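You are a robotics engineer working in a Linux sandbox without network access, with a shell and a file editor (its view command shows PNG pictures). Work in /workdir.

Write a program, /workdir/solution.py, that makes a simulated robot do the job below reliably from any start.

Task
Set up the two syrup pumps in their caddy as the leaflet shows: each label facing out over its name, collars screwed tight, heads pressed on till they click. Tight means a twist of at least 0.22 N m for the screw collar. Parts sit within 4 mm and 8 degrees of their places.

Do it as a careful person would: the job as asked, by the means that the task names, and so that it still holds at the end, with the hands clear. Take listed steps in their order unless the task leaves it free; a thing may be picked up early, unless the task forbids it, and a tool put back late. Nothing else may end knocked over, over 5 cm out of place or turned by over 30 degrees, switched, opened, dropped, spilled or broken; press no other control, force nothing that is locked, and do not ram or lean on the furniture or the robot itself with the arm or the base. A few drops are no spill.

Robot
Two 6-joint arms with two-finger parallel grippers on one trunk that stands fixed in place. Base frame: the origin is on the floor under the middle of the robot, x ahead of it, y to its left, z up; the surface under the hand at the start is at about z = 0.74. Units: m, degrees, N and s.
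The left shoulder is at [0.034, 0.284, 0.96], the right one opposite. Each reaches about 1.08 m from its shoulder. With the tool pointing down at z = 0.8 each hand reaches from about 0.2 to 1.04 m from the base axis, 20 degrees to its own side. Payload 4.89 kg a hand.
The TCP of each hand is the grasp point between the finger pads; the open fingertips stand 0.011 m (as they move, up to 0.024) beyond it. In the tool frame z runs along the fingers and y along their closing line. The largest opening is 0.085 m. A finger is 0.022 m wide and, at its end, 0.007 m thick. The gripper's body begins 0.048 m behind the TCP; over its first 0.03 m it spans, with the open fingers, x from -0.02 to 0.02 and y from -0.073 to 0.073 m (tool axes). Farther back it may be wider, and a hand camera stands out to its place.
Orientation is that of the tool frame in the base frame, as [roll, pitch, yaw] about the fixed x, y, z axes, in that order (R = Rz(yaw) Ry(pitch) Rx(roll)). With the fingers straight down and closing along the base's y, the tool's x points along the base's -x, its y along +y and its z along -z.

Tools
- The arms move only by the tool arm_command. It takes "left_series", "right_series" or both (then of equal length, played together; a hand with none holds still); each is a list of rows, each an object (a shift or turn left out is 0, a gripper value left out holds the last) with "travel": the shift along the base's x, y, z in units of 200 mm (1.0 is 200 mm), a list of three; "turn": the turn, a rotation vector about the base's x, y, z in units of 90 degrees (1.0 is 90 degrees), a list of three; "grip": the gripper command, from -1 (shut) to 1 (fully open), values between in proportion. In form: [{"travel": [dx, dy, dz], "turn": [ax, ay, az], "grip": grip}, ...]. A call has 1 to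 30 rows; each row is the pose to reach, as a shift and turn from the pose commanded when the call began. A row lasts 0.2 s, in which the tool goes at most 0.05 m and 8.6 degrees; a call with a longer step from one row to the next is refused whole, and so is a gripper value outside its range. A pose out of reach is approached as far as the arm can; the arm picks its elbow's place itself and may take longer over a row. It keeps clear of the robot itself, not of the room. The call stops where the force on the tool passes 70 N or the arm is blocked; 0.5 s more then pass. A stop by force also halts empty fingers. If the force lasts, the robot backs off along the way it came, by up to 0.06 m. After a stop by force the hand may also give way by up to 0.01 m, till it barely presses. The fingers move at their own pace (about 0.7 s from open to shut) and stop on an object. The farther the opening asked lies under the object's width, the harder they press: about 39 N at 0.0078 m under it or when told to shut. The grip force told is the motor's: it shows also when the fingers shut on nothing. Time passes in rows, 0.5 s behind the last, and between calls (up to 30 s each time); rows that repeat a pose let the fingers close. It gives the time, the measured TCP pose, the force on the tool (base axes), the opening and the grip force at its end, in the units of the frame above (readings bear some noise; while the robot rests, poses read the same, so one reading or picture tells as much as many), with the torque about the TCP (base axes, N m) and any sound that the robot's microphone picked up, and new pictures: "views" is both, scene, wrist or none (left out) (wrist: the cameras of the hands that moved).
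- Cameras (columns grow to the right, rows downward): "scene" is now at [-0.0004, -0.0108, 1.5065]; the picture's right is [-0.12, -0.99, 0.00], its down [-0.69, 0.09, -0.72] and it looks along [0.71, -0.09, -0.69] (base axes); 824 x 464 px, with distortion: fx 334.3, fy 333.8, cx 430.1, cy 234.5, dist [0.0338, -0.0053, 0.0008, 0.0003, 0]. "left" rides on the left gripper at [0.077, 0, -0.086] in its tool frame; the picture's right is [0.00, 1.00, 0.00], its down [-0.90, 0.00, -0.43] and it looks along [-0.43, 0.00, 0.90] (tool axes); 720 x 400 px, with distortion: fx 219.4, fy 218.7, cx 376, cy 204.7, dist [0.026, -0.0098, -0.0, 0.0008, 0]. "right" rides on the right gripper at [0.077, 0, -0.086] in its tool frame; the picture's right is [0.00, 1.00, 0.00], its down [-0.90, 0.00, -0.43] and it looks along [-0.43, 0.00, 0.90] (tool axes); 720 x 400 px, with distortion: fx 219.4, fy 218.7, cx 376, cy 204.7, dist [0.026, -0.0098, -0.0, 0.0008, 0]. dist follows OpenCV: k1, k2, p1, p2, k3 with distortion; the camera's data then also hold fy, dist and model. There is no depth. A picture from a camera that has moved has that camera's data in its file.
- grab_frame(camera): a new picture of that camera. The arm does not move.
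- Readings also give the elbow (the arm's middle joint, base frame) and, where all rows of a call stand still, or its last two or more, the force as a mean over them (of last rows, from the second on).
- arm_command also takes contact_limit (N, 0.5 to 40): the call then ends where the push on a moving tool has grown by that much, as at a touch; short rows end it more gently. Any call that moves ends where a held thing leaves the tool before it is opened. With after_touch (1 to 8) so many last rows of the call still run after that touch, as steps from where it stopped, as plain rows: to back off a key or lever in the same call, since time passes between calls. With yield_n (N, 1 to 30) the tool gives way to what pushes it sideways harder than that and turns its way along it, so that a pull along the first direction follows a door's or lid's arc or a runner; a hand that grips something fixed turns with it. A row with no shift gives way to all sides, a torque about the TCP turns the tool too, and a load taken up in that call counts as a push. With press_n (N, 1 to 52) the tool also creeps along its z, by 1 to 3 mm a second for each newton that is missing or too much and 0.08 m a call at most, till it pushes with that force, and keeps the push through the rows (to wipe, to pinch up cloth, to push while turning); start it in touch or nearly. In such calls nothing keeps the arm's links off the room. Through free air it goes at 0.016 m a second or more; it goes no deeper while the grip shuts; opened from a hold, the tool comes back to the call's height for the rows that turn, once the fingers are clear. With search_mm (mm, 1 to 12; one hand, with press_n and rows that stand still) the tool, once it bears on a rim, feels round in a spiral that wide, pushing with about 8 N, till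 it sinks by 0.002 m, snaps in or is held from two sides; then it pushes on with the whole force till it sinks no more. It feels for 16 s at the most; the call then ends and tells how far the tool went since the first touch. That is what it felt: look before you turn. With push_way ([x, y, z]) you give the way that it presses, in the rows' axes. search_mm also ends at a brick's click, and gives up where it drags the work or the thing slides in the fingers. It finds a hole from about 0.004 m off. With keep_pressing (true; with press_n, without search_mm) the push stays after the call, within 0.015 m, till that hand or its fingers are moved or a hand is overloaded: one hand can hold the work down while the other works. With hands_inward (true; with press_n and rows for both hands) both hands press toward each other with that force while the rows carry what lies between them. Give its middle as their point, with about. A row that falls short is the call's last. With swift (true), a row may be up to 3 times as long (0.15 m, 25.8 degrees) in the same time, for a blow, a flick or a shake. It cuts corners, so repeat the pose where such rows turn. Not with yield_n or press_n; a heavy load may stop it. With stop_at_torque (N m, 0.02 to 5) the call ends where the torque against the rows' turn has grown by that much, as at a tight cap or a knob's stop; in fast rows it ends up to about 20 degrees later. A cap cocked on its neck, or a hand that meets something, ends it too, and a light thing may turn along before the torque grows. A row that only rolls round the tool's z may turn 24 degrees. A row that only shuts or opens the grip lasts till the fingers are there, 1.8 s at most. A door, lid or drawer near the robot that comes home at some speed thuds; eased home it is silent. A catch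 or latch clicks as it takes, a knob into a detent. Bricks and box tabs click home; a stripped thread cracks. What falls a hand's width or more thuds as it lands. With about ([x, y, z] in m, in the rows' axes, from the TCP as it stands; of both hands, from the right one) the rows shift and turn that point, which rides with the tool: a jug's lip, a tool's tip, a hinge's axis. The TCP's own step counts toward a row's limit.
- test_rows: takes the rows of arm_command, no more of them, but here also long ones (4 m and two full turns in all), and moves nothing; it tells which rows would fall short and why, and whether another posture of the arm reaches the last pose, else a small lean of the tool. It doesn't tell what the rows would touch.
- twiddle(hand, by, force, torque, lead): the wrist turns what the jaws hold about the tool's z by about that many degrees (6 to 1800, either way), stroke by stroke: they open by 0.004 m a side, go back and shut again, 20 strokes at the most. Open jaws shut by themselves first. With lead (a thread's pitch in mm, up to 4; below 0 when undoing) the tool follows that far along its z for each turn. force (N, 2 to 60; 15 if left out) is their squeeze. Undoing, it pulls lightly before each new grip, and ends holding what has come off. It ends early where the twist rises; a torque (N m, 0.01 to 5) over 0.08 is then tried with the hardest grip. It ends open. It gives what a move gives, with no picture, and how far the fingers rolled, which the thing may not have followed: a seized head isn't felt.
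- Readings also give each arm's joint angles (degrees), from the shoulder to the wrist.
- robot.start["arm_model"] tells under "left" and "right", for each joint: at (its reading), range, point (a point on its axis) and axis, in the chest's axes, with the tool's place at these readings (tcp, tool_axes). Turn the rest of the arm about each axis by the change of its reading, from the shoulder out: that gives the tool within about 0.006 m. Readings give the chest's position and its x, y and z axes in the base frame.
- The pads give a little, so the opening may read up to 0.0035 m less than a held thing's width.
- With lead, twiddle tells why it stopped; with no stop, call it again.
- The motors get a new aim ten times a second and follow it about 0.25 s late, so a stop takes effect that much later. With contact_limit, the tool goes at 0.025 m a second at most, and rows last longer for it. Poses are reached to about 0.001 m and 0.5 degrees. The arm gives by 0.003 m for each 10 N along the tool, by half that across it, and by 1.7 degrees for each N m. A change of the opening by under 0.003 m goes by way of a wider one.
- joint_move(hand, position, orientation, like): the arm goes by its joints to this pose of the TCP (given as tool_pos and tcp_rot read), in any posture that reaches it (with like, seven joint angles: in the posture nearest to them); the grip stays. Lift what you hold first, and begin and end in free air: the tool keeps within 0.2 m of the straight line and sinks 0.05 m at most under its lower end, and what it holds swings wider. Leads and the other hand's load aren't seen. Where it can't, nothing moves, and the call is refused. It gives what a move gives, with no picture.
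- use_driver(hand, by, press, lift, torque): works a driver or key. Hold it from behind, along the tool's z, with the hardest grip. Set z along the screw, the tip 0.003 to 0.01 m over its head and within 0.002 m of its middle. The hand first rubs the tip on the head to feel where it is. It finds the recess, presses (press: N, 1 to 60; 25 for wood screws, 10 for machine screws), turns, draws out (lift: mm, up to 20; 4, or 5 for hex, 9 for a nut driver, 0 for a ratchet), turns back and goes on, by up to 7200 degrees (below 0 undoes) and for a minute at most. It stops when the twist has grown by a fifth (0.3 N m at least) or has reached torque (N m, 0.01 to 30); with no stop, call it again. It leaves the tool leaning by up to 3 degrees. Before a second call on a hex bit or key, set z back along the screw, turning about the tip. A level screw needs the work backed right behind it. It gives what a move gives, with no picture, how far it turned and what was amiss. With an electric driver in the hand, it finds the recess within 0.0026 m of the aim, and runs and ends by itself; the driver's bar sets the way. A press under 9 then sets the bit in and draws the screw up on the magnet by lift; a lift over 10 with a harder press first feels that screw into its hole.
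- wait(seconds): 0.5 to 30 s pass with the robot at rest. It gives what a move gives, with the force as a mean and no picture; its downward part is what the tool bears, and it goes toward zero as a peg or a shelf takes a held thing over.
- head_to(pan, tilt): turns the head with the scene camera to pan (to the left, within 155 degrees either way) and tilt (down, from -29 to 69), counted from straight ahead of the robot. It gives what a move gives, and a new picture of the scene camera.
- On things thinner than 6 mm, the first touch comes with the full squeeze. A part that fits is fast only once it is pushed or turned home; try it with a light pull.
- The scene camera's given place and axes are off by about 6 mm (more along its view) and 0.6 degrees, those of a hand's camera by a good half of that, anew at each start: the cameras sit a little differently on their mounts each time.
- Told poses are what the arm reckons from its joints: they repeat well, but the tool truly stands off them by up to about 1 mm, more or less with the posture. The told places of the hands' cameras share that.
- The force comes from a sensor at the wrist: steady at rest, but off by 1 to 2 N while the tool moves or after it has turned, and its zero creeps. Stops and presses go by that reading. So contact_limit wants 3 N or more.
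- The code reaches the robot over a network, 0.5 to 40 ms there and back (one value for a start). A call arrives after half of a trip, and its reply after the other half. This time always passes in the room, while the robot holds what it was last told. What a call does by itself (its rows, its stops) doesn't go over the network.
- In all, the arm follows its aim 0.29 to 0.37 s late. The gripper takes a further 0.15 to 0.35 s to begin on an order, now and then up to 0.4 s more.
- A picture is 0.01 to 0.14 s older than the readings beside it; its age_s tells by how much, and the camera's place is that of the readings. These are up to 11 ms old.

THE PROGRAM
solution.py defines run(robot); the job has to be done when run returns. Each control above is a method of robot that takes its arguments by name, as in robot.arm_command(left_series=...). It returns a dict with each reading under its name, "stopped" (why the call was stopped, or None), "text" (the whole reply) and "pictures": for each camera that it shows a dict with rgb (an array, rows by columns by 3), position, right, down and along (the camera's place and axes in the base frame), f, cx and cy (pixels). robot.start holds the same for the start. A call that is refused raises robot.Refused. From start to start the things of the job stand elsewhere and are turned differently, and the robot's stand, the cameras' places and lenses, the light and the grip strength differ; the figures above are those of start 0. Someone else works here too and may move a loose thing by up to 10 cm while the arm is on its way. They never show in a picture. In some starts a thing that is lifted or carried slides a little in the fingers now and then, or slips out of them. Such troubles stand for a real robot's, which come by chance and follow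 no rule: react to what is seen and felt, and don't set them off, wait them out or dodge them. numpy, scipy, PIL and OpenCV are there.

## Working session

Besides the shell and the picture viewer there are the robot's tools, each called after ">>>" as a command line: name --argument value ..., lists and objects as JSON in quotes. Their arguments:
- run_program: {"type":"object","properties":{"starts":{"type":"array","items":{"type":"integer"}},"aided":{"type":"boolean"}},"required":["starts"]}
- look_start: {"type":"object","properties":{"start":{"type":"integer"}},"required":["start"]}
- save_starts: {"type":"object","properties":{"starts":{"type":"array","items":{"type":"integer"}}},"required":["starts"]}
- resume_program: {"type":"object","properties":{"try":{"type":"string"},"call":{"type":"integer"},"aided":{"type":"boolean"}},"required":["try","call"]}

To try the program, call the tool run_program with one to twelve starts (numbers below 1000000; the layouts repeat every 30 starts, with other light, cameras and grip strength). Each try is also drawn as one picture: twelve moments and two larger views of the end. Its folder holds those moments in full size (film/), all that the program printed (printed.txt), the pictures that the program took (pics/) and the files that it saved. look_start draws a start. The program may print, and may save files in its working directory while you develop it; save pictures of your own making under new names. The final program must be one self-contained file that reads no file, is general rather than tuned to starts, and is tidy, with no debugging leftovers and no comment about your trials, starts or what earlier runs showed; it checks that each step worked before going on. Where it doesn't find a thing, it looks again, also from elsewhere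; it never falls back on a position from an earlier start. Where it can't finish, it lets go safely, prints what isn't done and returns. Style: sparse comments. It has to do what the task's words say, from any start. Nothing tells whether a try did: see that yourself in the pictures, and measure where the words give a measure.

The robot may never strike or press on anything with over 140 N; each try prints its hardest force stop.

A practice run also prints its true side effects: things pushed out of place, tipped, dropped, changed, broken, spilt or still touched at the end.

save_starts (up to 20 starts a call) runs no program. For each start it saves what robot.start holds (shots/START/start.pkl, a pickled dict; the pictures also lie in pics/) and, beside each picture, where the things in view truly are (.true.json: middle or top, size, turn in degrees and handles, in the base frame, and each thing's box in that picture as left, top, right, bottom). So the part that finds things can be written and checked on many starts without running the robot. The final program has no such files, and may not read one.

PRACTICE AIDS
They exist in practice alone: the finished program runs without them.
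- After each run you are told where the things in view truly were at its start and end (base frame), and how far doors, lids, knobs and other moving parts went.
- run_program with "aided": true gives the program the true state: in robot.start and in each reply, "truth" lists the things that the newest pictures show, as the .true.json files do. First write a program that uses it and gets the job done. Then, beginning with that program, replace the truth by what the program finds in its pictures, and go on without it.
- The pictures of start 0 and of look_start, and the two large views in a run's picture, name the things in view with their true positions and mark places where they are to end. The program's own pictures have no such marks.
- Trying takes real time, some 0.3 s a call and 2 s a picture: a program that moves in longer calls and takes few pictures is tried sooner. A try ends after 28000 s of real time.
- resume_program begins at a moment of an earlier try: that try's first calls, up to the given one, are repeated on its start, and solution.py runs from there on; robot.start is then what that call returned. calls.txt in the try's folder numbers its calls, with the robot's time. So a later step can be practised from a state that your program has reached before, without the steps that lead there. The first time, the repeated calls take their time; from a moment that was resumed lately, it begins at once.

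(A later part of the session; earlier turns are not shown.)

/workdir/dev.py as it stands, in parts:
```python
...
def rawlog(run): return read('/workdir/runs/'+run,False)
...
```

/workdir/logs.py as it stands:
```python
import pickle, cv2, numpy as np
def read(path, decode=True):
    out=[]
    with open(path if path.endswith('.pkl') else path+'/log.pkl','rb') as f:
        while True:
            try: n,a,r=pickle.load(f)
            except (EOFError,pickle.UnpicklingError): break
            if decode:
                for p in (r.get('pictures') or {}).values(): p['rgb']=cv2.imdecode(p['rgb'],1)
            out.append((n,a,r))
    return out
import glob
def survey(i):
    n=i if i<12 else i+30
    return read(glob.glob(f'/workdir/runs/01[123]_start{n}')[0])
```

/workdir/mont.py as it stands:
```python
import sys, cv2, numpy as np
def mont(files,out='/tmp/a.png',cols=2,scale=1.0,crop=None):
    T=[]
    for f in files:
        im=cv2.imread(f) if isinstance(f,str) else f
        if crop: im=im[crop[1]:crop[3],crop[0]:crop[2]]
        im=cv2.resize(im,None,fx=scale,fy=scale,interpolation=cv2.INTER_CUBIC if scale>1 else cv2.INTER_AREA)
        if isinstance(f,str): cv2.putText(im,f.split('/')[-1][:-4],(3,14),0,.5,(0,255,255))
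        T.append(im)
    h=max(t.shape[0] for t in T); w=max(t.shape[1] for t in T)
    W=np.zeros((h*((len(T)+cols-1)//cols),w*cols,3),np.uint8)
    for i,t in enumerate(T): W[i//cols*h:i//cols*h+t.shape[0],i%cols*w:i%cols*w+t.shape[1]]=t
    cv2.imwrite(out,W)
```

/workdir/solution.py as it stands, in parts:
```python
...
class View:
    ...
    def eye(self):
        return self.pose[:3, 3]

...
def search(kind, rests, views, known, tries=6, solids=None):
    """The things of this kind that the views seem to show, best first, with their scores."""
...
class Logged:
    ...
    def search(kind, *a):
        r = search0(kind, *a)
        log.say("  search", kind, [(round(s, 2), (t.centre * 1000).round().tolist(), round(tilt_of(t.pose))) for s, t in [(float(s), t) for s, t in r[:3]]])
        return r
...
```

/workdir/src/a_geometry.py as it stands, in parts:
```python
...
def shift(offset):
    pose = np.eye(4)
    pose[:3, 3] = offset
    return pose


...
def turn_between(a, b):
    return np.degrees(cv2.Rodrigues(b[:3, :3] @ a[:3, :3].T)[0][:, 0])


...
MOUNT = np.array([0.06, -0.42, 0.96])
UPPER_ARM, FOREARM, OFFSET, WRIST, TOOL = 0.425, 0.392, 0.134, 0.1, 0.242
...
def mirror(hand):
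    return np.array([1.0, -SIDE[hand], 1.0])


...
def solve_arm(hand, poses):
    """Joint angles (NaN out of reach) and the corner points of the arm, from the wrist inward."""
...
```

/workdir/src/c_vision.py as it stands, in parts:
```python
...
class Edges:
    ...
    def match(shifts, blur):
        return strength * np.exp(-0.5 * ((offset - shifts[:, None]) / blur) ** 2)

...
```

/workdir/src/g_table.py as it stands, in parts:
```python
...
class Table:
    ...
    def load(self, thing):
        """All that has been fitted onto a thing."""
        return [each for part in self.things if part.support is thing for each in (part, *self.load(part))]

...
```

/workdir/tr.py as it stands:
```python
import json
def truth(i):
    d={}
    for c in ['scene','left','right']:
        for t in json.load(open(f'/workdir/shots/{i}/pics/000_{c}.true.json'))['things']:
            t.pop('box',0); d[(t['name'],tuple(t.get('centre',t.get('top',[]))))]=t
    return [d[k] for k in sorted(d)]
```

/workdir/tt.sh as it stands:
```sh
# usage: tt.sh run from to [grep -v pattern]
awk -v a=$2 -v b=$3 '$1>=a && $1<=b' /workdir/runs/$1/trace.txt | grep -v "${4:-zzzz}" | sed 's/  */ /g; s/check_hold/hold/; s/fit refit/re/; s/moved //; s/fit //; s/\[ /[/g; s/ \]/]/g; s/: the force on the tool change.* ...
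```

```bash
cd /workdir && export OMP_NUM_THREADS=1 OPENBLAS_NUM_THREADS=1 && cat dev.py && cat > w1.py <<'E'
from dev import *
for s,n in ((63,116),(69,111),(75,131)):
    L=rawlog(f'015_start{s}')
    for k in (n-1,n,n+1):
        name,args,r=L[k]
        rows=args.get('left_series')
        print(s,k,len(rows),np.round(np.array(rows[-1]['travel'])*200,1),np.round(np.array(rows[-1]['turn'])*90,1), r['left_tool_pos'],r['left_tcp_rot'],r['left_joint angles'],r['stopped'])
    print(L[n][2]['text'][:400])
E
python w1.py
```

```text
"""Offline helpers: loads the source modules into one namespace."""
import glob, time, sys
for f in sorted(glob.glob('/workdir/src/[a-z]_*.py')): exec(compile(open(f).read(), f, 'exec'))
from logs import read, survey as survey_log
from mont import mont
from tr import truth as start_truth
np.set_printoptions(precision=2, suppress=True, linewidth=200)
KIND={'syrup caddy':'caddy','drip catcher':'catcher','lime syrup bottle':'lime','mango syrup bottle':'mango','pump barrel':'barrel','pump plunger':'plunger','screw collar':'collar','pump head':'head','drying stand':'stand','syrup pump leaflet':'leaflet'}
def tool_reading(r,h):
    T=shift(r[h+'_tool_pos']); T[:3,:3]=Rotation.from_euler('xyz',r[h+'_tcp_rot'],degrees=True).as_matrix(); return T
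def tool_camera(p):
    T=shift(p['position']); T[:3,:3]=Rotation.from_matrix(np.array([p['right'],p['down'],p['along']]).T).as_matrix(); return T@inv(CAMERA)
def views_of(L,source='camera',cal=True):
    out={}
    for h in HANDS:
        V=[View(r['pictures'][h], tool_camera(r['pictures'][h]) if source=='camera' else tool_reading(r,h), CAMERA, .085) for n,a,r in L if h in r['pictures']]
        if cal:
            M=find_mount(V)
            for v in V: v.mount=M
        out[h]=V
    return out
MID={'caddy':(0,0,22.5),'catcher':(0,0,8.5),'lime':(0,0,66),'mango':(0,0,66),'barrel':(0,0,67),'plunger':(0,0,46),'collar':(0,0,16.5),'head':(0,-23,12),'stand':(0,0,63),'leaflet':(0,0,132.5)}
def true_things(T):
    out=[]
    for t in T:
        k=KIND.get(t['name'])
        if not k or any(o.kind==k and norm(o.true_centre-t['centre'])<.004 for o in out): continue
        P=shift(t['centre'])@spin(Z*t['yaw'])@shift(-np.array(MID[k])*MM)
        if k not in('barrel','plunger') and abs(P[2,3]-TABLE)<.0012: P[2,3]=TABLE
        o=Thing(k,P); o.true_centre=np.array(t['centre']); o.tilt=t['tilt']; out.append(o)
    return out
def survey_truth(i,L): return true_things([t for l in L for t in l[2].get('truth',[])]+start_truth(i))
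def overlay(view,thing,others=(),zoom=4,pad=12,size=None):
    f=visible_edges(thing,view,list(others))
    if not f: return None
    u=view.project(f[0]); a=np.maximum(u.min(0).astype(int)-pad,0); b=u.max(0).astype(int)+pad
    if size: zoom=size/max(b-a)
    im=cv2.resize(view.rgb[a[1]:b[1],a[0]:b[0],::-1],None,fx=zoom,fy=zoom,interpolation=cv2.INTER_CUBIC)
    for p,c in zip(u,f[3]):
        q=np.round((p-a+.5)*zoom-.5).astype(int); cv2.circle(im,tuple(map(int,q)),1,(255,0,255) if c[0]=='~' else (0,0,255),-1)
    return im
def file_view(path,mount,opening=.085):
    import json
    p=json.load(open(path[:-4]+'.json')); p['rgb']=cv2.imread(path)[:,:,::-1].copy()
    return View(p,tool_camera(p),mount,opening)
import pickle, os
def cached(i):
    L=survey_log(i); f=f'/tmp/mount{i}.pkl'
    V=views_of(L,'tool',cal=not os.path.exists(f))
    if not os.path.exists(f): pickle.dump({h:V[h][0].mount for h in HANDS},open(f,'wb'))
    M=pickle.load(open(f,'rb'))
    for h in HANDS:
        for v in V[h]: v.mount=M[h]
    return V, survey_truth(i,L)
def world(i):
    e,K,B=pickle.load(open(f'/tmp/world{i}.pkl','rb'))
    return e,[Thing(k,p) for k,p in K],[Thing('clutter',p,[Solid('glass',s[0],s[1],0,s[2])]) for p,s in B]
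COL=dict(caddy=(150,150,150),catcher=(30,30,30),lime=(0,200,0),mango=(0,140,255),barrel=(255,0,255),plunger=(255,0,0),collar=(0,200,220),head=(0,0,0),stand=(120,120,60),leaflet=(200,200,200),clutter=(0,0,220),hand=(0,120,0))
def plan_pic(things,label='',s=500):
    im=np.full((int(.72*s),int(1.04*s),3),255,np.uint8)
    for t in things:
        for so in t.solids:
            c=carry(t.pose,so.corners); u=np.c_[(.5-c[:,1])*s,(1.17-c[:,0])*s]
            cv2.polylines(im,[cv2.convexHull((u*8).astype(np.int32))],True,COL[t.kind],1,cv2.LINE_AA,3)
    cv2.putText(im,label,(3,16),0,.6,(0,0,0)); im[-1]=0; im[:,-1]=0; return im
@functools.lru_cache(8)
def rawlog(run): return read('/workdir/runs/'+run,False)
def view_at(run,n,hand=None,mount=None,held=None):
    r=rawlog(run)[n][2]; hand=hand or next(h for h in HANDS if h in r['pictures']); p=r['pictures'][hand]
    if mount is None: mount=pickle.load(open(sorted(glob.glob(f'/workdir/runs/{run}/state*.pkl'))[0],'rb'))['arms'][hand][1]
    return View(dict(p,rgb=cv2.imdecode(p['rgb'],1)),tool_reading(r,hand),mount,min(r[hand+'_finger_gap'],.085),held)
def fits(run): return pickle.load(open(f'/workdir/runs/{run}/fits.pkl','rb'))
def unpack(f):
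    n,hand,tool,mount,op,held=f['views'][-1]
    return as_one([Thing(*t) for t in f['things']]),view_at(f['run'],n,hand,mount,Thing(*held[0]) if held else None),[Thing(*o) for o in f['others']]
def crop(view,thing,others=(),size=380,half=None,draw=True):
    f=visible_edges(thing,view,list(others)); u=view.project(f[0]) if f else view.project(thing.centre[None])
    c=(u.min(0)+u.max(0))/2; half=half or np.ptp(u,axis=0).max()/2+12; z=size/2/half
    im=cv2.warpAffine(view.rgb[...,::-1].copy(),np.array([[z,0,size/2-z*c[0]],[0,z,size/2-z*c[1]]]),(size,size),flags=cv2.INTER_CUBIC)
    if f and draw:
        for p,col in zip(u,f[3]): cv2.circle(im,tuple(np.round((p-c)*z+size/2).astype(int).tolist()),1,(255,0,255) if col[0]=='~' else (0,0,255),-1)
    return im
63 115 1 [0. 0. 0.] [0. 0. 0.] [0.837, -0.0205, 0.9347] [173.9, -75.7, 30.1] [33.6, 68.0, 0.0, 55.2, 188.0, 144.8, -157.4] None
63 116 22 [-158.8  251.6    0. ] [-35.6   7.6 106.4] [0.6416, 0.1164, 0.9351] [176.1, -70.6, 45.8] [35.3, 41.7, 0.0, 102.0, 176.4, 156.9, -123.5] None
63 117 22 [133.9 170.9   0. ] [-49.1 -20.9 135.8] [0.6416, 0.1163, 0.9352] [176.1, -70.5, 45.7] [35.3, 41.6, 0.0, 102.1, 176.4, 156.7, -123.5] None
clock: 277.1
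left_tool_pos: [0.6416, 0.1164, 0.9351]
left_tcp_rot: [176.1, -70.6, 45.8]
left_force: [0.9, -0.3, -0.5]
left_wrist_torque: [0.04, 0.01, 0.1]
left_finger_gap: 0.0324
left_finger_force: 0.0
left_joint angles: [35.3, 41.7, 0.0, 102.0, 176.4, 156.9, -123.5]
left_elbow: [0.2872, 0.2509, 1.277]
left hand out of reach, approached as far as the arm can: row 10 (row 10: the arm would meet the
69 110 1 [0. 0. 0.] [0. 0. 0.] [0.8556, 0.011, 0.9356] [179.4, -75.3, 30.5] [31.8, 69.0, 0.0, 52.2, 182.2, 148.4, -154.6] None
69 111 22 [-193.5  142.2    0. ] [-22.7   1.9 109.7] [0.6479, 0.1225, 0.9358] [179.7, -73.5, 42.0] [34.9, 44.2, 0.0, 101.0, 183.1, 158.9, -129.8] None
69 112 22 [20.3 46.9  0. ] [-31.8 -15.8 146.1] [0.648, 0.1225, 0.9357] [179.8, -73.4, 42.0] [34.8, 44.2, 0.0, 101.0, 183.1, 158.8, -129.9] None
clock: 261.3
left_tool_pos: [0.6479, 0.1225, 0.9358]
left_tcp_rot: [179.7, -73.5, 42.0]
left_force: [0.0, 0.5, -0.3]
left_wrist_torque: [0.01, -0.05, -0.05]
left_finger_gap: 0.0328
left_finger_force: 0.1
left_joint angles: [34.9, 44.2, 0.0, 101.0, 183.1, 158.9, -129.8]
left_elbow: [0.2991, 0.245, 1.265]
left hand out of reach, approached as far as the arm can: row 10 (row 10: the arm would meet th
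75 130 1 [0. 0. 0.] [0. 0. 0.] [0.8809, 0.1176, 0.9356] [176.9, -74.7, 38.7] [24.7, 65.6, 0.0, 59.4, 186.2, 146.9, -154.5] None
75 131 22 [-187.   133.2    0. ] [-25.2   0.2 107.3] [0.6815, 0.1991, 0.9356] [177.3, -72.2, 52.1] [27.4, 43.1, 0.0, 101.3, 180.0, 157.9, -126.8] None
75 132 22 [19.5 78.7  0. ] [-32.7 -20.1 141.5] [0.6815, 0.199, 0.9357] [177.2, -72.1, 52.1] [27.4, 43.1, 0.0, 101.3, 180.0, 157.8, -126.8] None
clock: 288.1
left_tool_pos: [0.6815, 0.1991, 0.9356]
left_tcp_rot: [177.3, -72.2, 52.1]
left_force: [0.4, -0.6, -0.2]
left_wrist_torque: [0.05, -0.01, 0.1]
left_finger_gap: 0.0324
left_finger_force: 0.2
left_joint angles: [27.4, 43.1, 0.0, 101.3, 180.0, 157.9, -126.8]
left_elbow: [0.315, 0.2801, 1.27]
left hand out of reach, approached as far as the arm can: row 10 (row 10: the arm would meet the 
```

```bash
cd /workdir && export OMP_NUM_THREADS=1 OPENBLAS_NUM_THREADS=1 && cat > w1.py <<'E'
from dev import *
for s,n in ((63,116),(69,111),(75,131)):
    L=rawlog(f'015_start{s}')
    t=L[n][2]['text']; print(t[t.index('left hand out'):][:700]); print(list(L[n][2].keys()))
E
python w1.py; grep -l "out of reach" runs/*/calls.txt | head; head -c 600 runs/015_start63/calls.txt; cat > w2.py <<'E'
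import pickle,glob,re,collections
c=collections.Counter()
for f in sorted(glob.glob('/workdir/runs/01[2-5]*/log.pkl')):
    fh=open(f,'rb'); n=-1
    while True:
        try: name,args,r=pickle.load(fh); n+=1
        except Exception: break
        for l in r.get('text','').split('\n'):
            if not re.match(r'(clock|left_|right_|chest|head pan)',l):
                k=re.sub(r'[-\d.]+','#',l)[:200]
                if not c[k]: print(f.split('/')[-2],n,l[:330])
                c[k]+=1
print([(v,k[:50]) for k,v in c.most_common()])
E
python w2.py | cut -c1-2500
```

```text
left hand out of reach, approached as far as the arm can: row 10 (row 10: the arm would meet the robot's body; short by 0.005 m and 4.0 degrees)
right_tool_pos: [0.4196, -0.5698, 1.1001]
right_tcp_rot: [179.9, 0.0, -179.9]
right_force: [-0.3, -0.5, 0.3]
right_wrist_torque: [0.04, -0.17, -0.22]
right_finger_gap: 0.042
right_finger_force: 0.1
right_joint angles: [-42.8, -17.1, 0.0, 110.6, 93.4, 89.9, -42.9]
right_elbow: [-0.027, -0.33, 1.366]
left joints allow a turn about the tool's z of: [50.0, -300.0]
chest position: [0.0, -0.0, 0.96]
chest axes: [[1.0, 0.0, 0.0], [0.0, 1.0, 0.0], [0.0, 0.0, 1.0]]
head pan, tilt: [3.6, 45.2]
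['stopped', 'text', 'clock', 'left_tool_pos', 'left_tcp_rot', 'left_force', 'left_wrist_torque', 'left_finger_gap', 'left_finger_force', 'left_joint angles', 'left_elbow', 'left hand out of reach, approached as far as the arm can', 'right_tool_pos', 'right_tcp_rot', 'right_force', 'right_wrist_torque', 'right_finger_gap', 'right_finger_force', 'right_joint angles', 'right_elbow', "left joints allow a turn about the tool's z of", 'chest position', 'chest axes', 'head pan, tilt', 'truth', 'pictures']
left hand out of reach, approached as far as the arm can: row 10 (row 10: the arm would meet the robot's body; short by 0.004 m and 10.0 degrees)
right_tool_pos: [0.4202, -0.5697, 1.1004]
right_tcp_rot: [-179.9, -0.1, -179.9]
right_force: [1.4, -0.2, -0.5]
right_wrist_torque: [0.14, 0.2, -0.02]
right_finger_gap: 0.0424
right_finger_force: 0.1
right_joint angles: [-42.6, -17.1, 0.0, 110.6, 93.5, 90.1, -42.7]
right_elbow: [-0.0271, -0.33, 1.3658]
left joints allow a turn about the tool's z of: [40.0, 0.0]
chest position: [0.0002, 0.0, 0.96]
chest axes: [[1.0, 0.0, 0.0], [0.0, 1.0, 0.0], [0.0, 0.0, 1.0]]
head pan, tilt: [-2.8, 43.9]
['stopped', 'text', 'clock', 'left_tool_pos', 'left_tcp_rot', 'left_force', 'left_wrist_torque', 'left_finger_gap', 'left_finger_force', 'left_joint angles', 'left_elbow', 'left hand out of reach, approached as far as the arm can', 'right_tool_pos', 'right_tcp_rot', 'right_force', 'right_wrist_torque', 'right_finger_gap', 'right_finger_force', 'right_joint angles', 'right_elbow', "left joints allow a turn about the tool's z of", 'chest position', 'chest axes', 'head pan, tilt', 'truth', 'pictures']
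left hand out of reach, approached as far as the arm can: row 10 (row 10: the arm would meet the robot's body; short by 0.005 m and 8.0 degrees)
right_tool_pos: [0.4199, -0.5697, 1.0999]
right_tcp_rot: [179.9, 0.1, 180.0]
right_force: [-1.5, -1.3, -0.1]
right_wrist_torque: [0.18, -0.24, 0.05]
right_finger_gap: 0.0428
right_finger_force: 0.0
right_joint angles: [-42.8, -17.1, 0.0, 110.6, 93.5, 89.8, -42.8]
right_elbow: [-0.0271, -0.3298, 1.3661]
left joints allow a turn about the tool's z of: [50.0, 0.0]
chest position: [-0.0001, -0.0, 0.9601]
chest axes: [[1.0, 0.0, 0.0], [0.0, 1.0, 0.0], [0.0, 0.0, 1.0]]
head pan, tilt: [-1.4, 43.6]
['stopped', 'text', 'clock', 'left_tool_pos', 'left_tcp_rot', 'left_force', 'left_wrist_torque', 'left_finger_gap', 'left_finger_force', 'left_joint angles', 'left_elbow', 'left hand out of reach, approached as far as the arm can', 'right_tool_pos', 'right_tcp_rot', 'right_force', 'right_wrist_torque', 'right_finger_gap', 'right_finger_force', 'right_joint angles', 'right_elbow', "left joints allow a turn about the tool's z of", 'chest position', 'chest axes', 'head pan, tilt', 'truth', 'pictures']
1 2.5 s arm_command
2 4.1 s arm_command
3 5.0 s arm_command
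4 7.2 s arm_command
5 8.1 s arm_command
6 10.9 s arm_command
7 11.9 s arm_command
8 14.7 s arm_command
9 15.6 s arm_command
10 20.7 s arm_command
11 21.6 s arm_command
12 24.0 s arm_command
13 24.9 s arm_command
14 28.4 s arm_command
15 29.4 s arm_command
16 33.5 s arm_command
17 36.0 s arm_command
18 36.9 s arm_command
19 39.2 s arm_command
20 40.1 s arm_command
21 43.0 s arm_command
22 44.0 s arm_command
23 46.8 s arm_command
24 47.7 s arm_command
25 52.7 s arm_command
26 53.6 s arm_command
27 56.0 s arm_command
28 56.9 s arm_comman012_start42 1 left joints allow a turn about the tool's z of: [130.0, -210.0]
012_start42 2 right joints allow a turn about the tool's z of: [180.0, -170.0]
012_start42 18 taken
014_start11 44 stopped in row 22 (right hand): the force on the tool changed by as much as was asked; the commanded pose now lies on the row's line, as far along as the tool got
014_start11 96 stopped in row 18 (left hand): the force on the tool changed by as much as was asked; the commanded pose now lies on the row's line, as far along as the tool got
014_start11 262 stopped in row 5 (right hand): the torque grew by the amount asked; the commanded pose is now the measured one
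014_start11 359 heard: snap
014_start11 417 heard: pop, thud, thud
014_start22 423 stops so far: 1, the hardest at 70 N
014_start22 423 stopped in row 12 (right hand): the force on the tool passed its limit at 70 N (the readings are from after the stop); the commanded pose is now the measured one
014_start22 432 heard: pop
014_start24 70 heard: thud
014_start24 70 stopped in row 12 (right hand): the held thing left the tool; the commanded pose is now the measured one
014_start7 376 stopped in row 10 (left hand): the torque grew by the amount asked; the commanded pose is now the measured one
015_start63 116 left hand out of reach, approached as far as the arm can: row 10 (row 10: the arm would meet the robot's body; short by 0.005 m and 4.0 degrees)
015_start64 55 stopped in row 4 (left hand): the held thing left the tool; the commanded pose is now the measured one
[(3329, "right joints allow a turn about the tool's z of: ["), (1493, "left joints allow a turn about the tool's z of: [#"), (453, 'stopped in row # (right hand): the force on the to'), (45, 'left hand out of reach, approached as far as the a'), (44, 'stopped in row # (left hand): the force on the too'), (37, 'stops so far: #, the hardest at # N'), (31, 'stopped in row # (right hand): the torque grew by '), (18, 'taken'), (8, 'heard: snap'), (5, 'stopped in row # (right hand): the held thing left'), (3, 'stopped in row # (left hand): the torque grew by t'), (2, 'stopped in row # (left hand): the held thing left '), (1, 'heard: pop, thud, thud'), (1, 'stopped in row # (right hand): the force on the to'), (1, 'heard: pop'), (1, 'heard: thud')]
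```

```bash
cd /workdir && cp solution.py /tmp/solution_keep.py && (cat src/a_geometry.py; cat <<'E'

import pickle,re
def fk(hand,q):
    q1,q2,q3,q4,q5,q6=np.radians(q)
    out=np.array([np.cos(q1),np.sin(q1),0]); across=np.cross(Z,out)
    end=UPPER_ARM*(out*np.sin(q2)+Z*np.cos(q2))+FOREARM*(out*np.sin(q2+q3)+Z*np.cos(q2+q3))
    p=q2+q3-q4; link=out*np.cos(p)-Z*np.sin(p); d=-out*np.sin(p)-Z*np.cos(p)
    tz=across*np.cos(q5)+d*np.sin(q5)
    tx=-link*np.cos(q6)-np.cross(tz,link)*np.sin(q6)
    pos=MOUNT+end+WRIST*link+OFFSET*across+TOOL*tz
    f=mirror(hand); T=np.eye(4); T[:3,0]=tx*f; T[:3,2]=tz*f; T[:3,1]=np.cross(T[:3,2],T[:3,0]); T[:3,3]=pos*f
    return T
def run(robot):
    hand='left'; r=robot.start
    now=shift(r[hand+'_tool_pos']); now[:3,:3]=Rotation.from_euler('xyz',r[hand+'_tcp_rot'],degrees=True).as_matrix()
    q0=solve_arm(hand,now)[0][0]; res=[]
    for q4 in range(-40,261,20):
        for q6 in range(-165,166,30):
            for sign in (1,-1):
                q=np.array([-20,30,70,q4,90,q6.real],float)
                Q=[q0+(q-q0)*k/10 for k in range(1,11)]+[q+[0,0,0,0,sign*d,0] for d in range(5,81,5)]
                P=[fk(hand,x) for x in Q]
                rows=[{"travel":((p[:3,3]-now[:3,3])/.2).tolist(),"turn":(turn_between(now,p)/90).tolist()} for p in P]
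                try: t=robot.test_rows(left_series=rows)['text']
                except robot.Refused as e: t='REFUSED '+str(e)
                res.append((q4,q6,sign,t))
    pickle.dump(res,open('probe.pkl','wb'))
    print(res[0], res[-2])
if __name__=='__main__':
    q=[-20,30,70,200,140,50]; print(solve_arm('left',fk('left',q))[0])
E
) > solution.py && python solution.py; cat src/b_parts.py
```

```text
[[-20.  30.  70. 200. 140.  50.]]


# ---------------------------------------------------------------- shapes

MM = 0.001


def at(x=0.0, y=0.0, z=0.0):
    return shift(np.array([x, y, z]) * MM)


class Solid:
    """Convex piece: a rounded rectangle drawn out along z, perhaps tapering. Sizes in mm."""

    def __init__(self, colour, width, depth, low, high, frame=at(), corner=0.0, taper=(1, 1)):
        self.colour, self.corner = colour, corner * MM
        self.half = np.array([width, depth, high - low]) * MM / 2
        self.pose = frame @ at(z=(low + high) / 2)
        outline = []
        for quarter, sign in enumerate([(1, 1), (-1, 1), (-1, -1), (1, -1)]):
            for angle in np.radians(90 * quarter + np.linspace(0, 90, 7 if corner else 1)):
                outline.append(sign * (self.half[:2] - self.corner)
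                               + self.corner * np.array([np.cos(angle), np.sin(angle)]))
        outline = np.array(outline)
        outline = outline[norm(outline - np.roll(outline, 1, 0)) > 1e-6]
        foot, top = (carry(self.pose, np.c_[outline * scale, np.full(len(outline), end * self.half[2])])
                     for scale, end in zip(taper, (-1, 1)))
        self.corners = np.r_[foot, top]
        sides = unit(np.cross(np.roll(foot, -1, 0) - foot, top - foot))
        up = np.tile(self.pose[:3, 2], (len(foot), 1))
        self.normals = np.r_[sides, -up[:1], up[:1]]
        self.offsets = (self.normals * np.r_[foot, foot[:1], top[:1]]).sum(1)

        starts, ends = np.r_[foot, foot, top], np.r_[top, np.roll(foot, -1, 0), np.roll(top, -1, 0)]
        counts = np.maximum(1, np.round(norm(ends - starts) / 0.004)).astype(int)
        index = np.repeat(np.arange(len(counts)), counts)
        steps = ((ends - starts) / counts[:, None])[index]
        middles = starts[index] + steps * (np.concatenate([np.arange(c) for c in counts])[:, None] + 0.5)
        # For each bit of edge: its middle, its extent and the normals of the two faces that meet there.
        self.edges = np.stack([middles, steps, np.r_[sides, sides, sides][index],
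                               np.r_[np.roll(sides, 1, 0), -up, up][index]], 1)

    def skin(self):
        """Points spread over the surface."""
        spacing = np.clip(self.half.min(), 0.006, 0.012)
        axes = [np.linspace(-h, h, int(np.ceil(2 * h / spacing)) + 1) for h in self.half]
        points = np.stack(np.meshgrid(*axes), -1).reshape(-1, 3)
        points = points[(np.abs(points) > self.half - 1e-9).any(1)]
        core = np.clip(points[:, :2], self.corner - self.half[:2], self.half[:2] - self.corner)
        rest = points[:, :2] - core
        points[:, :2] = core + unit(rest) * np.minimum(norm(rest), self.corner)[:, None]
        return carry(self.pose, points)

    def moved(self, pose):
        twin = copy.copy(self)
        twin.skin, twin.corners, twin.pose = carry(pose, self.skin), carry(pose, self.corners), pose @ self.pose
        twin.normals, twin.edges = self.normals @ pose[:3, :3].T, self.edges @ pose[:3, :3].T
        twin.offsets = self.offsets + twin.normals @ pose[:3, 3]
        twin.edges[:, 0] += pose[:3, 3]
        return twin


def outside(local, half, corner):
    """Signed distance of points from a solid, in its own frame."""
    def joined(a, b):
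        return np.sqrt(np.maximum(a, 0) ** 2 + np.maximum(b, 0) ** 2) + np.minimum(np.maximum(a, b), 0)

    x, y, z = (np.abs(local[..., k]) - half[..., k] for k in range(3))
    return joined(joined(x + corner, y + corner) - corner, z)


def rod(colour, diameter, low, high, frame=at(), taper=(1, 1)):
    return Solid(colour, diameter, diameter, low, high, frame, diameter / 2, taper)


def bar(colour, width, thickness, start, end, corner=0.0):
    """Solid between two points (y, z)."""
    dy, dz = np.subtract(end, start)
    frame = at(0, *start) @ spin(X * np.degrees(np.arctan2(-dy, dz)))
    return Solid(colour, width, thickness, 0, np.hypot(dy, dz), frame, corner)


def pocket_walls(x):
    return [Solid("steel", 63.6, 2.5, 8, 45, at(x, 30) @ spin(Z * turn) @ at(y=30.55)) for turn in (0, 90, 180, 270)]


def bottle(colour):
    return [Solid(colour, 53.6, 53.6, 88.9, 89, corner=11), Solid("syrup", 53, 53, 3, 88.6, corner=11),
            Solid("glass", 56, 56, 0, 100, corner=12), rod("glass", 46, 100, 110), rod("glass", 31, 110, 132)]


# Glass and syrup show no edges that can be relied on.
SHAPES = {
    "caddy": [Solid("steel", 183, 138, 0, 8), *pocket_walls(-50), *pocket_walls(50),
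              Solid("steel", 171.5, 2.5, 8, 13, at(y=-61.75)),
              *[Solid("steel", 2.5, 60.5, 8, 13, at(x, -30.25)) for x in (-84.5, 84.5)]],
    "catcher": [Solid("black", 160, 53.6, 0, 16.6, corner=6.5)],
    "lime": bottle("green"),
    "mango": bottle("orange"),
    "barrel": [rod("grey", 7.6, 0.5, 3, taper=(0.5, 1)), rod("grey", 7.6, 3, 64),
               rod("grey", 21, 64, 72.5, taper=(0.36, 1)), rod("grey", 21, 72.5, 134), rod("hole", 16.5, 133.9, 134.1),
               rod("grey", 30, 118, 121)],
    "plunger": [rod("steel", 12, 1, 32), rod("blue", 14.4, 32, 48), rod("blue", 10, 48, 91.3)],
    "collar": [rod("gold", 40, 0, 19), rod("gold", 29, 19, 32.6), rod("hole", 11.4, 32.5, 32.7)],
    "head": [rod("black", 30, 0, 22.5), rod("black", 30, 22.5, 24, taper=(1, 0.9)),
             bar("black", 7.5, 7.5, (-14, 17), (-49.3, 17), 3.75),
             bar("black", 7.5, 7.5, (-49.3, 17), (-58, 9.5), 3.75)],
    "stand": [Solid("steel", 70, 250, 0, 5), *[rod("steel", 21.4, 5, 44.5, at(y=y)) for y in (-93, -31)],
              *[rod("steel", 29, 5, 126, at(y=y)) for y in (31, 93)],
              *[rod("hole", 22.5, 125.9, 126.1, at(y=y)) for y in (31, 93)]],
    "leaflet": [bar("white", 420, 3, (-95, 0), (54, 265)), Solid("glass", 420, 180, 0, 15, at(y=5)),
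                Solid("glass", 420, 130, 0, 85, at(y=30))],
}


@functools.lru_cache(None)
def gripper(opening_mm):
    """The hand in the tool frame: four pieces for the fingers, then links, body, camera and wrist."""
    half, tip = opening_mm / 2, fingertip(opening_mm * MM) / MM
    knee = np.array([55, -63.5]) + np.array([7, -23.5]) * opening_mm * MM / FULL_OPENING
    solids = []
    for side in (-1, 1):
        solids[:0] = [Solid("hand", 22, 7, tip - 37.5, tip, at(y=side * (half + 3.5))),
                      Solid("hand", 15, 6, tip - 45, tip - 8, at(y=side * (half + 10)))]
        solids += [bar("hand", 39, 14, (side * 13, -77), (side * (half + 10), tip - 41)),
                   bar("hand", 27, 13, (side * knee[0], knee[1]), (side * (half + 25), tip - 46))]
    return solids + [Solid("hand", 24, 40, -62, -48), Solid("hand", 75, 85, -150, -62, corner=37),
                     Solid("camera", 70, 60, -135, -75, at(x=78), corner=15), rod("camera", 95, -290, -150)]


class Thing:
    """Something on the table; a part that has been fitted knows what it sits on."""

    def __init__(self, kind, pose, solids=None):
        self.kind, self.pose, self.solids = kind, pose, solids or SHAPES[kind]
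        self.support, self.home, self.doubts = None, False, 0
        self.outlined = [solid for solid in self.solids if solid.colour not in ("glass", "syrup")]
        corners = np.concatenate([solid.corners for solid in self.solids])
        self.middle = (corners.min(0) + corners.max(0)) / 2
        self.radius = norm(corners - self.middle).max()

    @property
    def centre(self):
        return carry(self.pose, self.middle)

    def moved(self, pose):
        twin = copy.copy(self)
        twin.pose = pose
        return twin

    def distance(self, points):
        return np.min([outside(carry(inv(self.pose @ solid.pose), points), solid.half, solid.corner)
                       for solid in self.solids], 0)


def as_one(things):
    first = things[0]
    return Thing(first.kind, first.pose,
                 [solid.moved(inv(first.pose) @ thing.pose) for thing in things for solid in thing.solids])
```

>>> run_program --starts '[0]' --aided true

```text
start 0: the program ran to its end; ended at 6 s after 384 calls; force stops 0; side effects: none; picture: runs/016_start0/film.png
truly, at the start (base frame, m): syrup caddy middle [0.853, -0.049, 0.762], turned -78.0 degrees; drip catcher middle [0.734, -0.336, 0.748], turned -3.0 degrees; lime syrup bottle middle [0.992, -0.167, 0.806], turned 23.0 degrees; pump barrel middle [0.809, 0.098, 0.753], turned -25.0 degrees; pump plunger middle [0.732, 0.15, 0.792], turned -78.0 degrees; mango syrup bottle middle [0.739, -0.437, 0.806], turned -13.0 degrees; pump barrel middle [0.645, -0.098, 0.75], turned -153.0 degrees; pump plunger middle [0.672, 0.136, 0.792], turned -78.0 degrees; screw collar middle [0.979, -0.342, 0.756], turned -91.0 degrees; pump head middle [0.672, -0.001, 0.752], turned 107.0 degrees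; screw collar middle [0.791, -0.194, 0.756], turned 99.0 degrees; pump head middle [0.85, -0.258, 0.752], turned 175.0 degrees; coffee press middle [0.705, -0.525, 0.757], turned -90.0 degrees; drying stand middle [0.763, 0.156, 0.803], turned -78.0 degrees; blue brewing cup middle [0.82, -0.525, 0.77], turned -90.0 degrees
truly, at the end (base frame, m): syrup caddy middle [0.853, -0.049, 0.762], turned -78.0 degrees; drip catcher middle [0.734, -0.336, 0.748], turned -3.0 degrees; lime syrup bottle middle [0.992, -0.167, 0.806], turned 23.0 degrees; pump barrel middle [0.809, 0.098, 0.753], turned -25.0 degrees; pump plunger middle [0.732, 0.15, 0.792], turned -78.0 degrees; mango syrup bottle middle [0.739, -0.437, 0.806], turned -13.0 degrees; pump barrel middle [0.645, -0.098, 0.75], turned -153.0 degrees; pump plunger middle [0.672, 0.136, 0.792], turned -78.0 degrees; screw collar middle [0.979, -0.342, 0.756], turned -91.0 degrees; pump head middle [0.672, -0.001, 0.752], turned 107.0 degrees; screw collar middle [0.791, -0.194, 0.756], turned 99.0 degrees; pump head middle [0.85, -0.258, 0.752], turned 175.0 degrees; coffee press middle [0.705, -0.525, 0.757], turned -90.0 degrees; drying stand middle [0.763, 0.156, 0.803], turned -78.0 degrees; blue brewing cup middle [0.82, -0.525, 0.77], turned -90.0 degrees
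(-40, -165, 1, "left hand would fall short: row 12, 13, 14, 15, 16, 17, 18, 19, 20, 21, 22, 23, 24, 25, 26 (row 12: the arm would meet the robot's body; short by 0.009 m and 2.0 degrees; another posture of the arm reaches the last pose)") (260, 165, 1, 'left hand would fall short: row 10, 11, 12, 13, 22, 23, 24, 25, 26 (row 10: joint 3 at its end (1 is at the shoulder); short by 0.037 m and 233.0 degrees; another posture of the arm reaches the last pose)')
```

```bash
cd /workdir && cp solution.py probe_self.py && python - <<'E'
import pickle,re
R=pickle.load(open('runs/016_start0/probe.pkl','rb'))
for sign in (1,-1):
    print('sign',sign,'q6:',list(range(-165,166,30)))
    for q4 in range(-40,261,20):
        out=[]
        for a,b,s,t in R:
            if a==q4 and s==sign:
                m=re.search(r'\(row (\d+): (\w+ \w+)',t)
                out.append('   .' if not m else f"{90+sign*5*(int(m[1])-10) if int(m[1])>=10 else -int(m[1]):3d}{'b' if 'arm' in m[2] else 'j'}")
        print(f'{q4:4d}',*out)
E
```

```text
sign 1 q6: [-165, -135, -105, -75, -45, -15, 15, 45, 75, 105, 135, 165]
 -40 100b 110b 115b 110b 100b 100b 100b 110b 115b 110b 100b  90b
 -20  95b 100b 110b 115b 110b 100b  95b 100b 110b 115b 110b  90j
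   0 120j 115b 115b 120b 140b    .    . 115b 115b 120b 140b  90j
  20 135b 145b 140b 150b    .    .    . 145b 140b 150b    .  90j
  40 150b 155b 155b 160b    .    .    . 155b 155b 165b    .  90j
  60    . 155b 155b 165b    .    .    . 155b 155b 165b    .  90j
  80    . 150b 155b 165b    .    .    . 150b 155b 165b    .  90j
 100    . 150b 150b 160b    .    .    . 150b 150b 160b    .  90j
 120    . 150b 150b 160b    .    .    . 150b 150b 160b    .  90j
 140    . 150b 150b 160b    .    .    . 150b 150b 160b 155j  90j
 160    . 150b 150b 160b    .    .    . 150b 150b 160b 135j  90j
 180    . 150b 150b 160b    .    .    . 150b 150b 155j 120j  90j
 200 170b 155b 155b 160b    .    . 170b 155b 155b 140j 115j  90j
 220 160b 155b 155b 165b    .    . 160b 155b 150j 125j 105j  90j
 240 150b 150b 155b 165b 170b 160b 150b 150j 130j 115j 100j  90j
 260 145b 145b 150b 160b 160b 150b 145b 125j 110j 105j  95j  90j
sign -1 q6: [-165, -135, -105, -75, -45, -15, 15, 45, 75, 105, 135, 165]
 -40    .    .    .    .    .    .    .  30j  50j  65j  80b  90b
 -20    .    .    .    .    .    .    .    .  30j  55j  75b  90j
   0    .    .    .    .    .    .    .    .  10j  40j  65j  90j
  20    .    .    .    .    .    .    .    .    .  25j  60j  90j
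  40    .    .    .    .    .    .    .    .    .    .  45j  90j
  60    .    .    .    .    .    .    .    .    .    .  25j  90j
  80    .    .    .    .    .    .    .    .    .    .    .  90j
 100    .    .    .    .    .    .    .    .    .    .    .  90j
 120    .    .    .    .    .    .    .    .    .    .    .  90j
 140    .    .    .    .    .    .    .    .    .    .    .  90j
 160  30j    .    .    .    .    .    .    .    .    .    .  90j
 180  45j  15j    .    .    .    .    .    .    .    .    .  90j
 200  60j  30j    .    .    .    .    .    .    .    .    .  90j
 220  65b  45j  25j    .    .    .    .    .    .    .    .  90j
 240  75b  60j  45j  15j    .    .    .    .    .    .    .  90j
 260  80b  75b  65j  50j  10j    .    .    .    .    .    .  90j
```

```bash
cd /workdir && for s in 64 25 24 87; do echo == $s; cat runs/015_start$s/printed.txt | head -3; n=$(grep "TROUBLE" runs/015_start$s/trace.txt | head -1 | cut -d' ' -f1); bash tt.sh 015_start$s $((n-3)) $((n+2)) | head -12; done
```

```text
== 64
the catcher slipped out of the fingers
Traceback (most recent call last):
52 . grasp/move l 126.7 [652.5 20.1 807.2] F [0.8 -1.4 3.7] T [0.12, -0.02, -0.06] g 66.2 0.1 
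53 . grasp/feel l 129.6 [652.6 20.2 767.1] F [-0.5 -0.3 -0.4] T [0.02, -0.07, 0.02] g 66.2 0.0 
54 . take/grip l 131.8 [652.6 20.2 767.2] F [-0.6 -0.3 -0.3] T [0.02, -0.09, 0.02] g 54.0 26.4 
55 . pick/move l 134.1 [652.9 19.9 812.7] F [-0.4 -0.2 -0.5] T [0.04, -0.06, 0.0] g 0.0 22.1 : the held thing left the tool; 
55 TROUBLE the catcher slipped out of the fingers
55 ADVANCE catcher caddy t=134.1
55 FIND catcher@[653. 19. 794.] t=134.1
56 . look_from/travel l 137.3 [639.3 19.3 994.5] F [-0.6 1. -4.4] T [-0.06, 0.03, 0.01] g 0.0 21.9 
57 . look_from/look l 138.2 [639.4 19.4 994.3] F [-0.6 1.6 -4.1] T [-0.15, 0.03, 0.01] g 0.0 21.8 
== 25
the catcher slipped out of the fingers
Traceback (most recent call last):
37 . grasp/feel r 96.3 [548.8 -83.6 767.5] F [-0.2 0.3 -0.1] T [-0.03, -0.02, -0.01] g 65.9 0.1 
38 . take/grip r 98.3 [548.8 -83.6 767.7] F [-0.2 -0.1 0.] T [0.0, -0.01, 0.01] g 54.0 24.8 
39 . pick/move r 99.8 [548.1 -83.5 812.3] F [-0.4 0.4 -0.9] T [-0.06, -0.05, -0.02] g 54.0 24.5 
39 ADVANCE catcher caddy t=99.8
39 INSERT catcher caddy t=99.8
40 . carry_over/travel r 102.0 [631.2 -62.6 824.9] F [-1.1 1.6 1.2] T [-0.2, -0.01, 0.01] g 0.0 20.5 ): the held thing left the tool;
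40 TROUBLE the catcher slipped out of the fingers
40 ADVANCE catcher caddy t=102.0
40 FIND catcher@[631. -63. 805.] t=102.0
41 . look_from/travel r 104.3 [617.4 -62.7 993.7] F [-0.3 0.2 -0.3] T [-0.03, -0.07, -0.02] g 0.0 21.0 
42 . look_from/look r 105.1 [617.6 -62.6 993.6] F [-0.3 -0.1 -0.7] T [0.02, -0.05, -0.01] g 0.0 20.5 
== 24
the mango slipped out of the fingers
Traceback (most recent call last):
70 . grasp/feel r 162.1 [857. -380.4 876.1] F [0.1 -0.4 0.3] T [0.07, 0.03, 0.0] g 42.0 0.0 
71 . take/grip r 163.8 [856.9 -380.3 876.] F [0. -0.6 0.3] T [0.07, -0.01, 0.01] g 30.4 27.1 
72 . pick/move r 165.3 [856.8 -380.7 920.9] F [0. -0.5 -3.5] T [0.07, -0.01, -0.01] g 30.4 26.7 
72 ADVANCE mango caddy t=165.3
72 INSERT mango caddy t=165.3
73 . carry_over/travel r 167.8 [855.3 -374.1 1049.3] F [-0.1 -0.1 0.2] T [-0.02, -0.01, -0.01] g 0.0 17.9 ): the held thing left the tool;
73 TROUBLE the mango slipped out of the fingers
73 ADVANCE mango caddy t=167.8
73 FIND mango@[855. -374. 979.] t=167.8
74 . look_from/travel r 170.0 [841.7 -374.4 994.6] F [1.1 -1.2 0.7] T [0.23, 0.22, -0.1] g 0.0 17.9 
75 . look_from/look r 170.9 [841.8 -374.6 994.4] F [0.9 -1.2 1.2] T [0.21, 0.2, -0.1] g 0.0 17.3 
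== 87
the barrel slipped out of the fingers
stopped in row 3 (left hand): the held thing left the tool; the commanded pose is now the measured one
Traceback (most recent call last):
129 . carry_over/travel l 288.8 [589.7 197.4 810.4] F [2. -1.7 0.7] T [0.33, 0.18, -0.12] g 7.2 38.5 
130 . look/look l 289.7 [590. 197.5 810.1] F [2.2 -1.6 0.8] T [0.31, 0.2, -0.13] g 7.2 38.6 
130 hold barrel q 0.81 seen 20 [-0.1 0.7 -1.] [1.3 0. 0.] err [-0.1 2.4 1.4] yaw -16 tilt 85.7/83
131 . put_down/move l 290.9 [590.1 197.6 788.6] F [2.1 -1.3 0.9] T [0.27, 0.18, -0.13] g 7.2 38.3 
132 . put_down/feel l 293.3 [590.8 197.6 776.1] F [0.1 0. 2.6] T [0.07, 0.02, -0.02] g 0.0 28.7 ) TOUCH
132 TROUBLE the barrel slipped out of the fingers
132 ADVANCE barrel mango t=293.3
132 FIND barrel@[591. 180. 756.] t=293.3
133 . look_from/travel l 294.5 [589.5 197.3 786.] F [-0.4 0.4 -0.2] T [-0.07, -0.06, 0.0] g 0.0 31.0 : the held thing left the tool; 
133 TROUBLE stopped in row 3 (left hand): the held thing left the tool; the commanded pose is now the measured one
133 ADVANCE barrel mango t=294.5
133 FIND barrel@[591. 180. 756.] t=294.5
```

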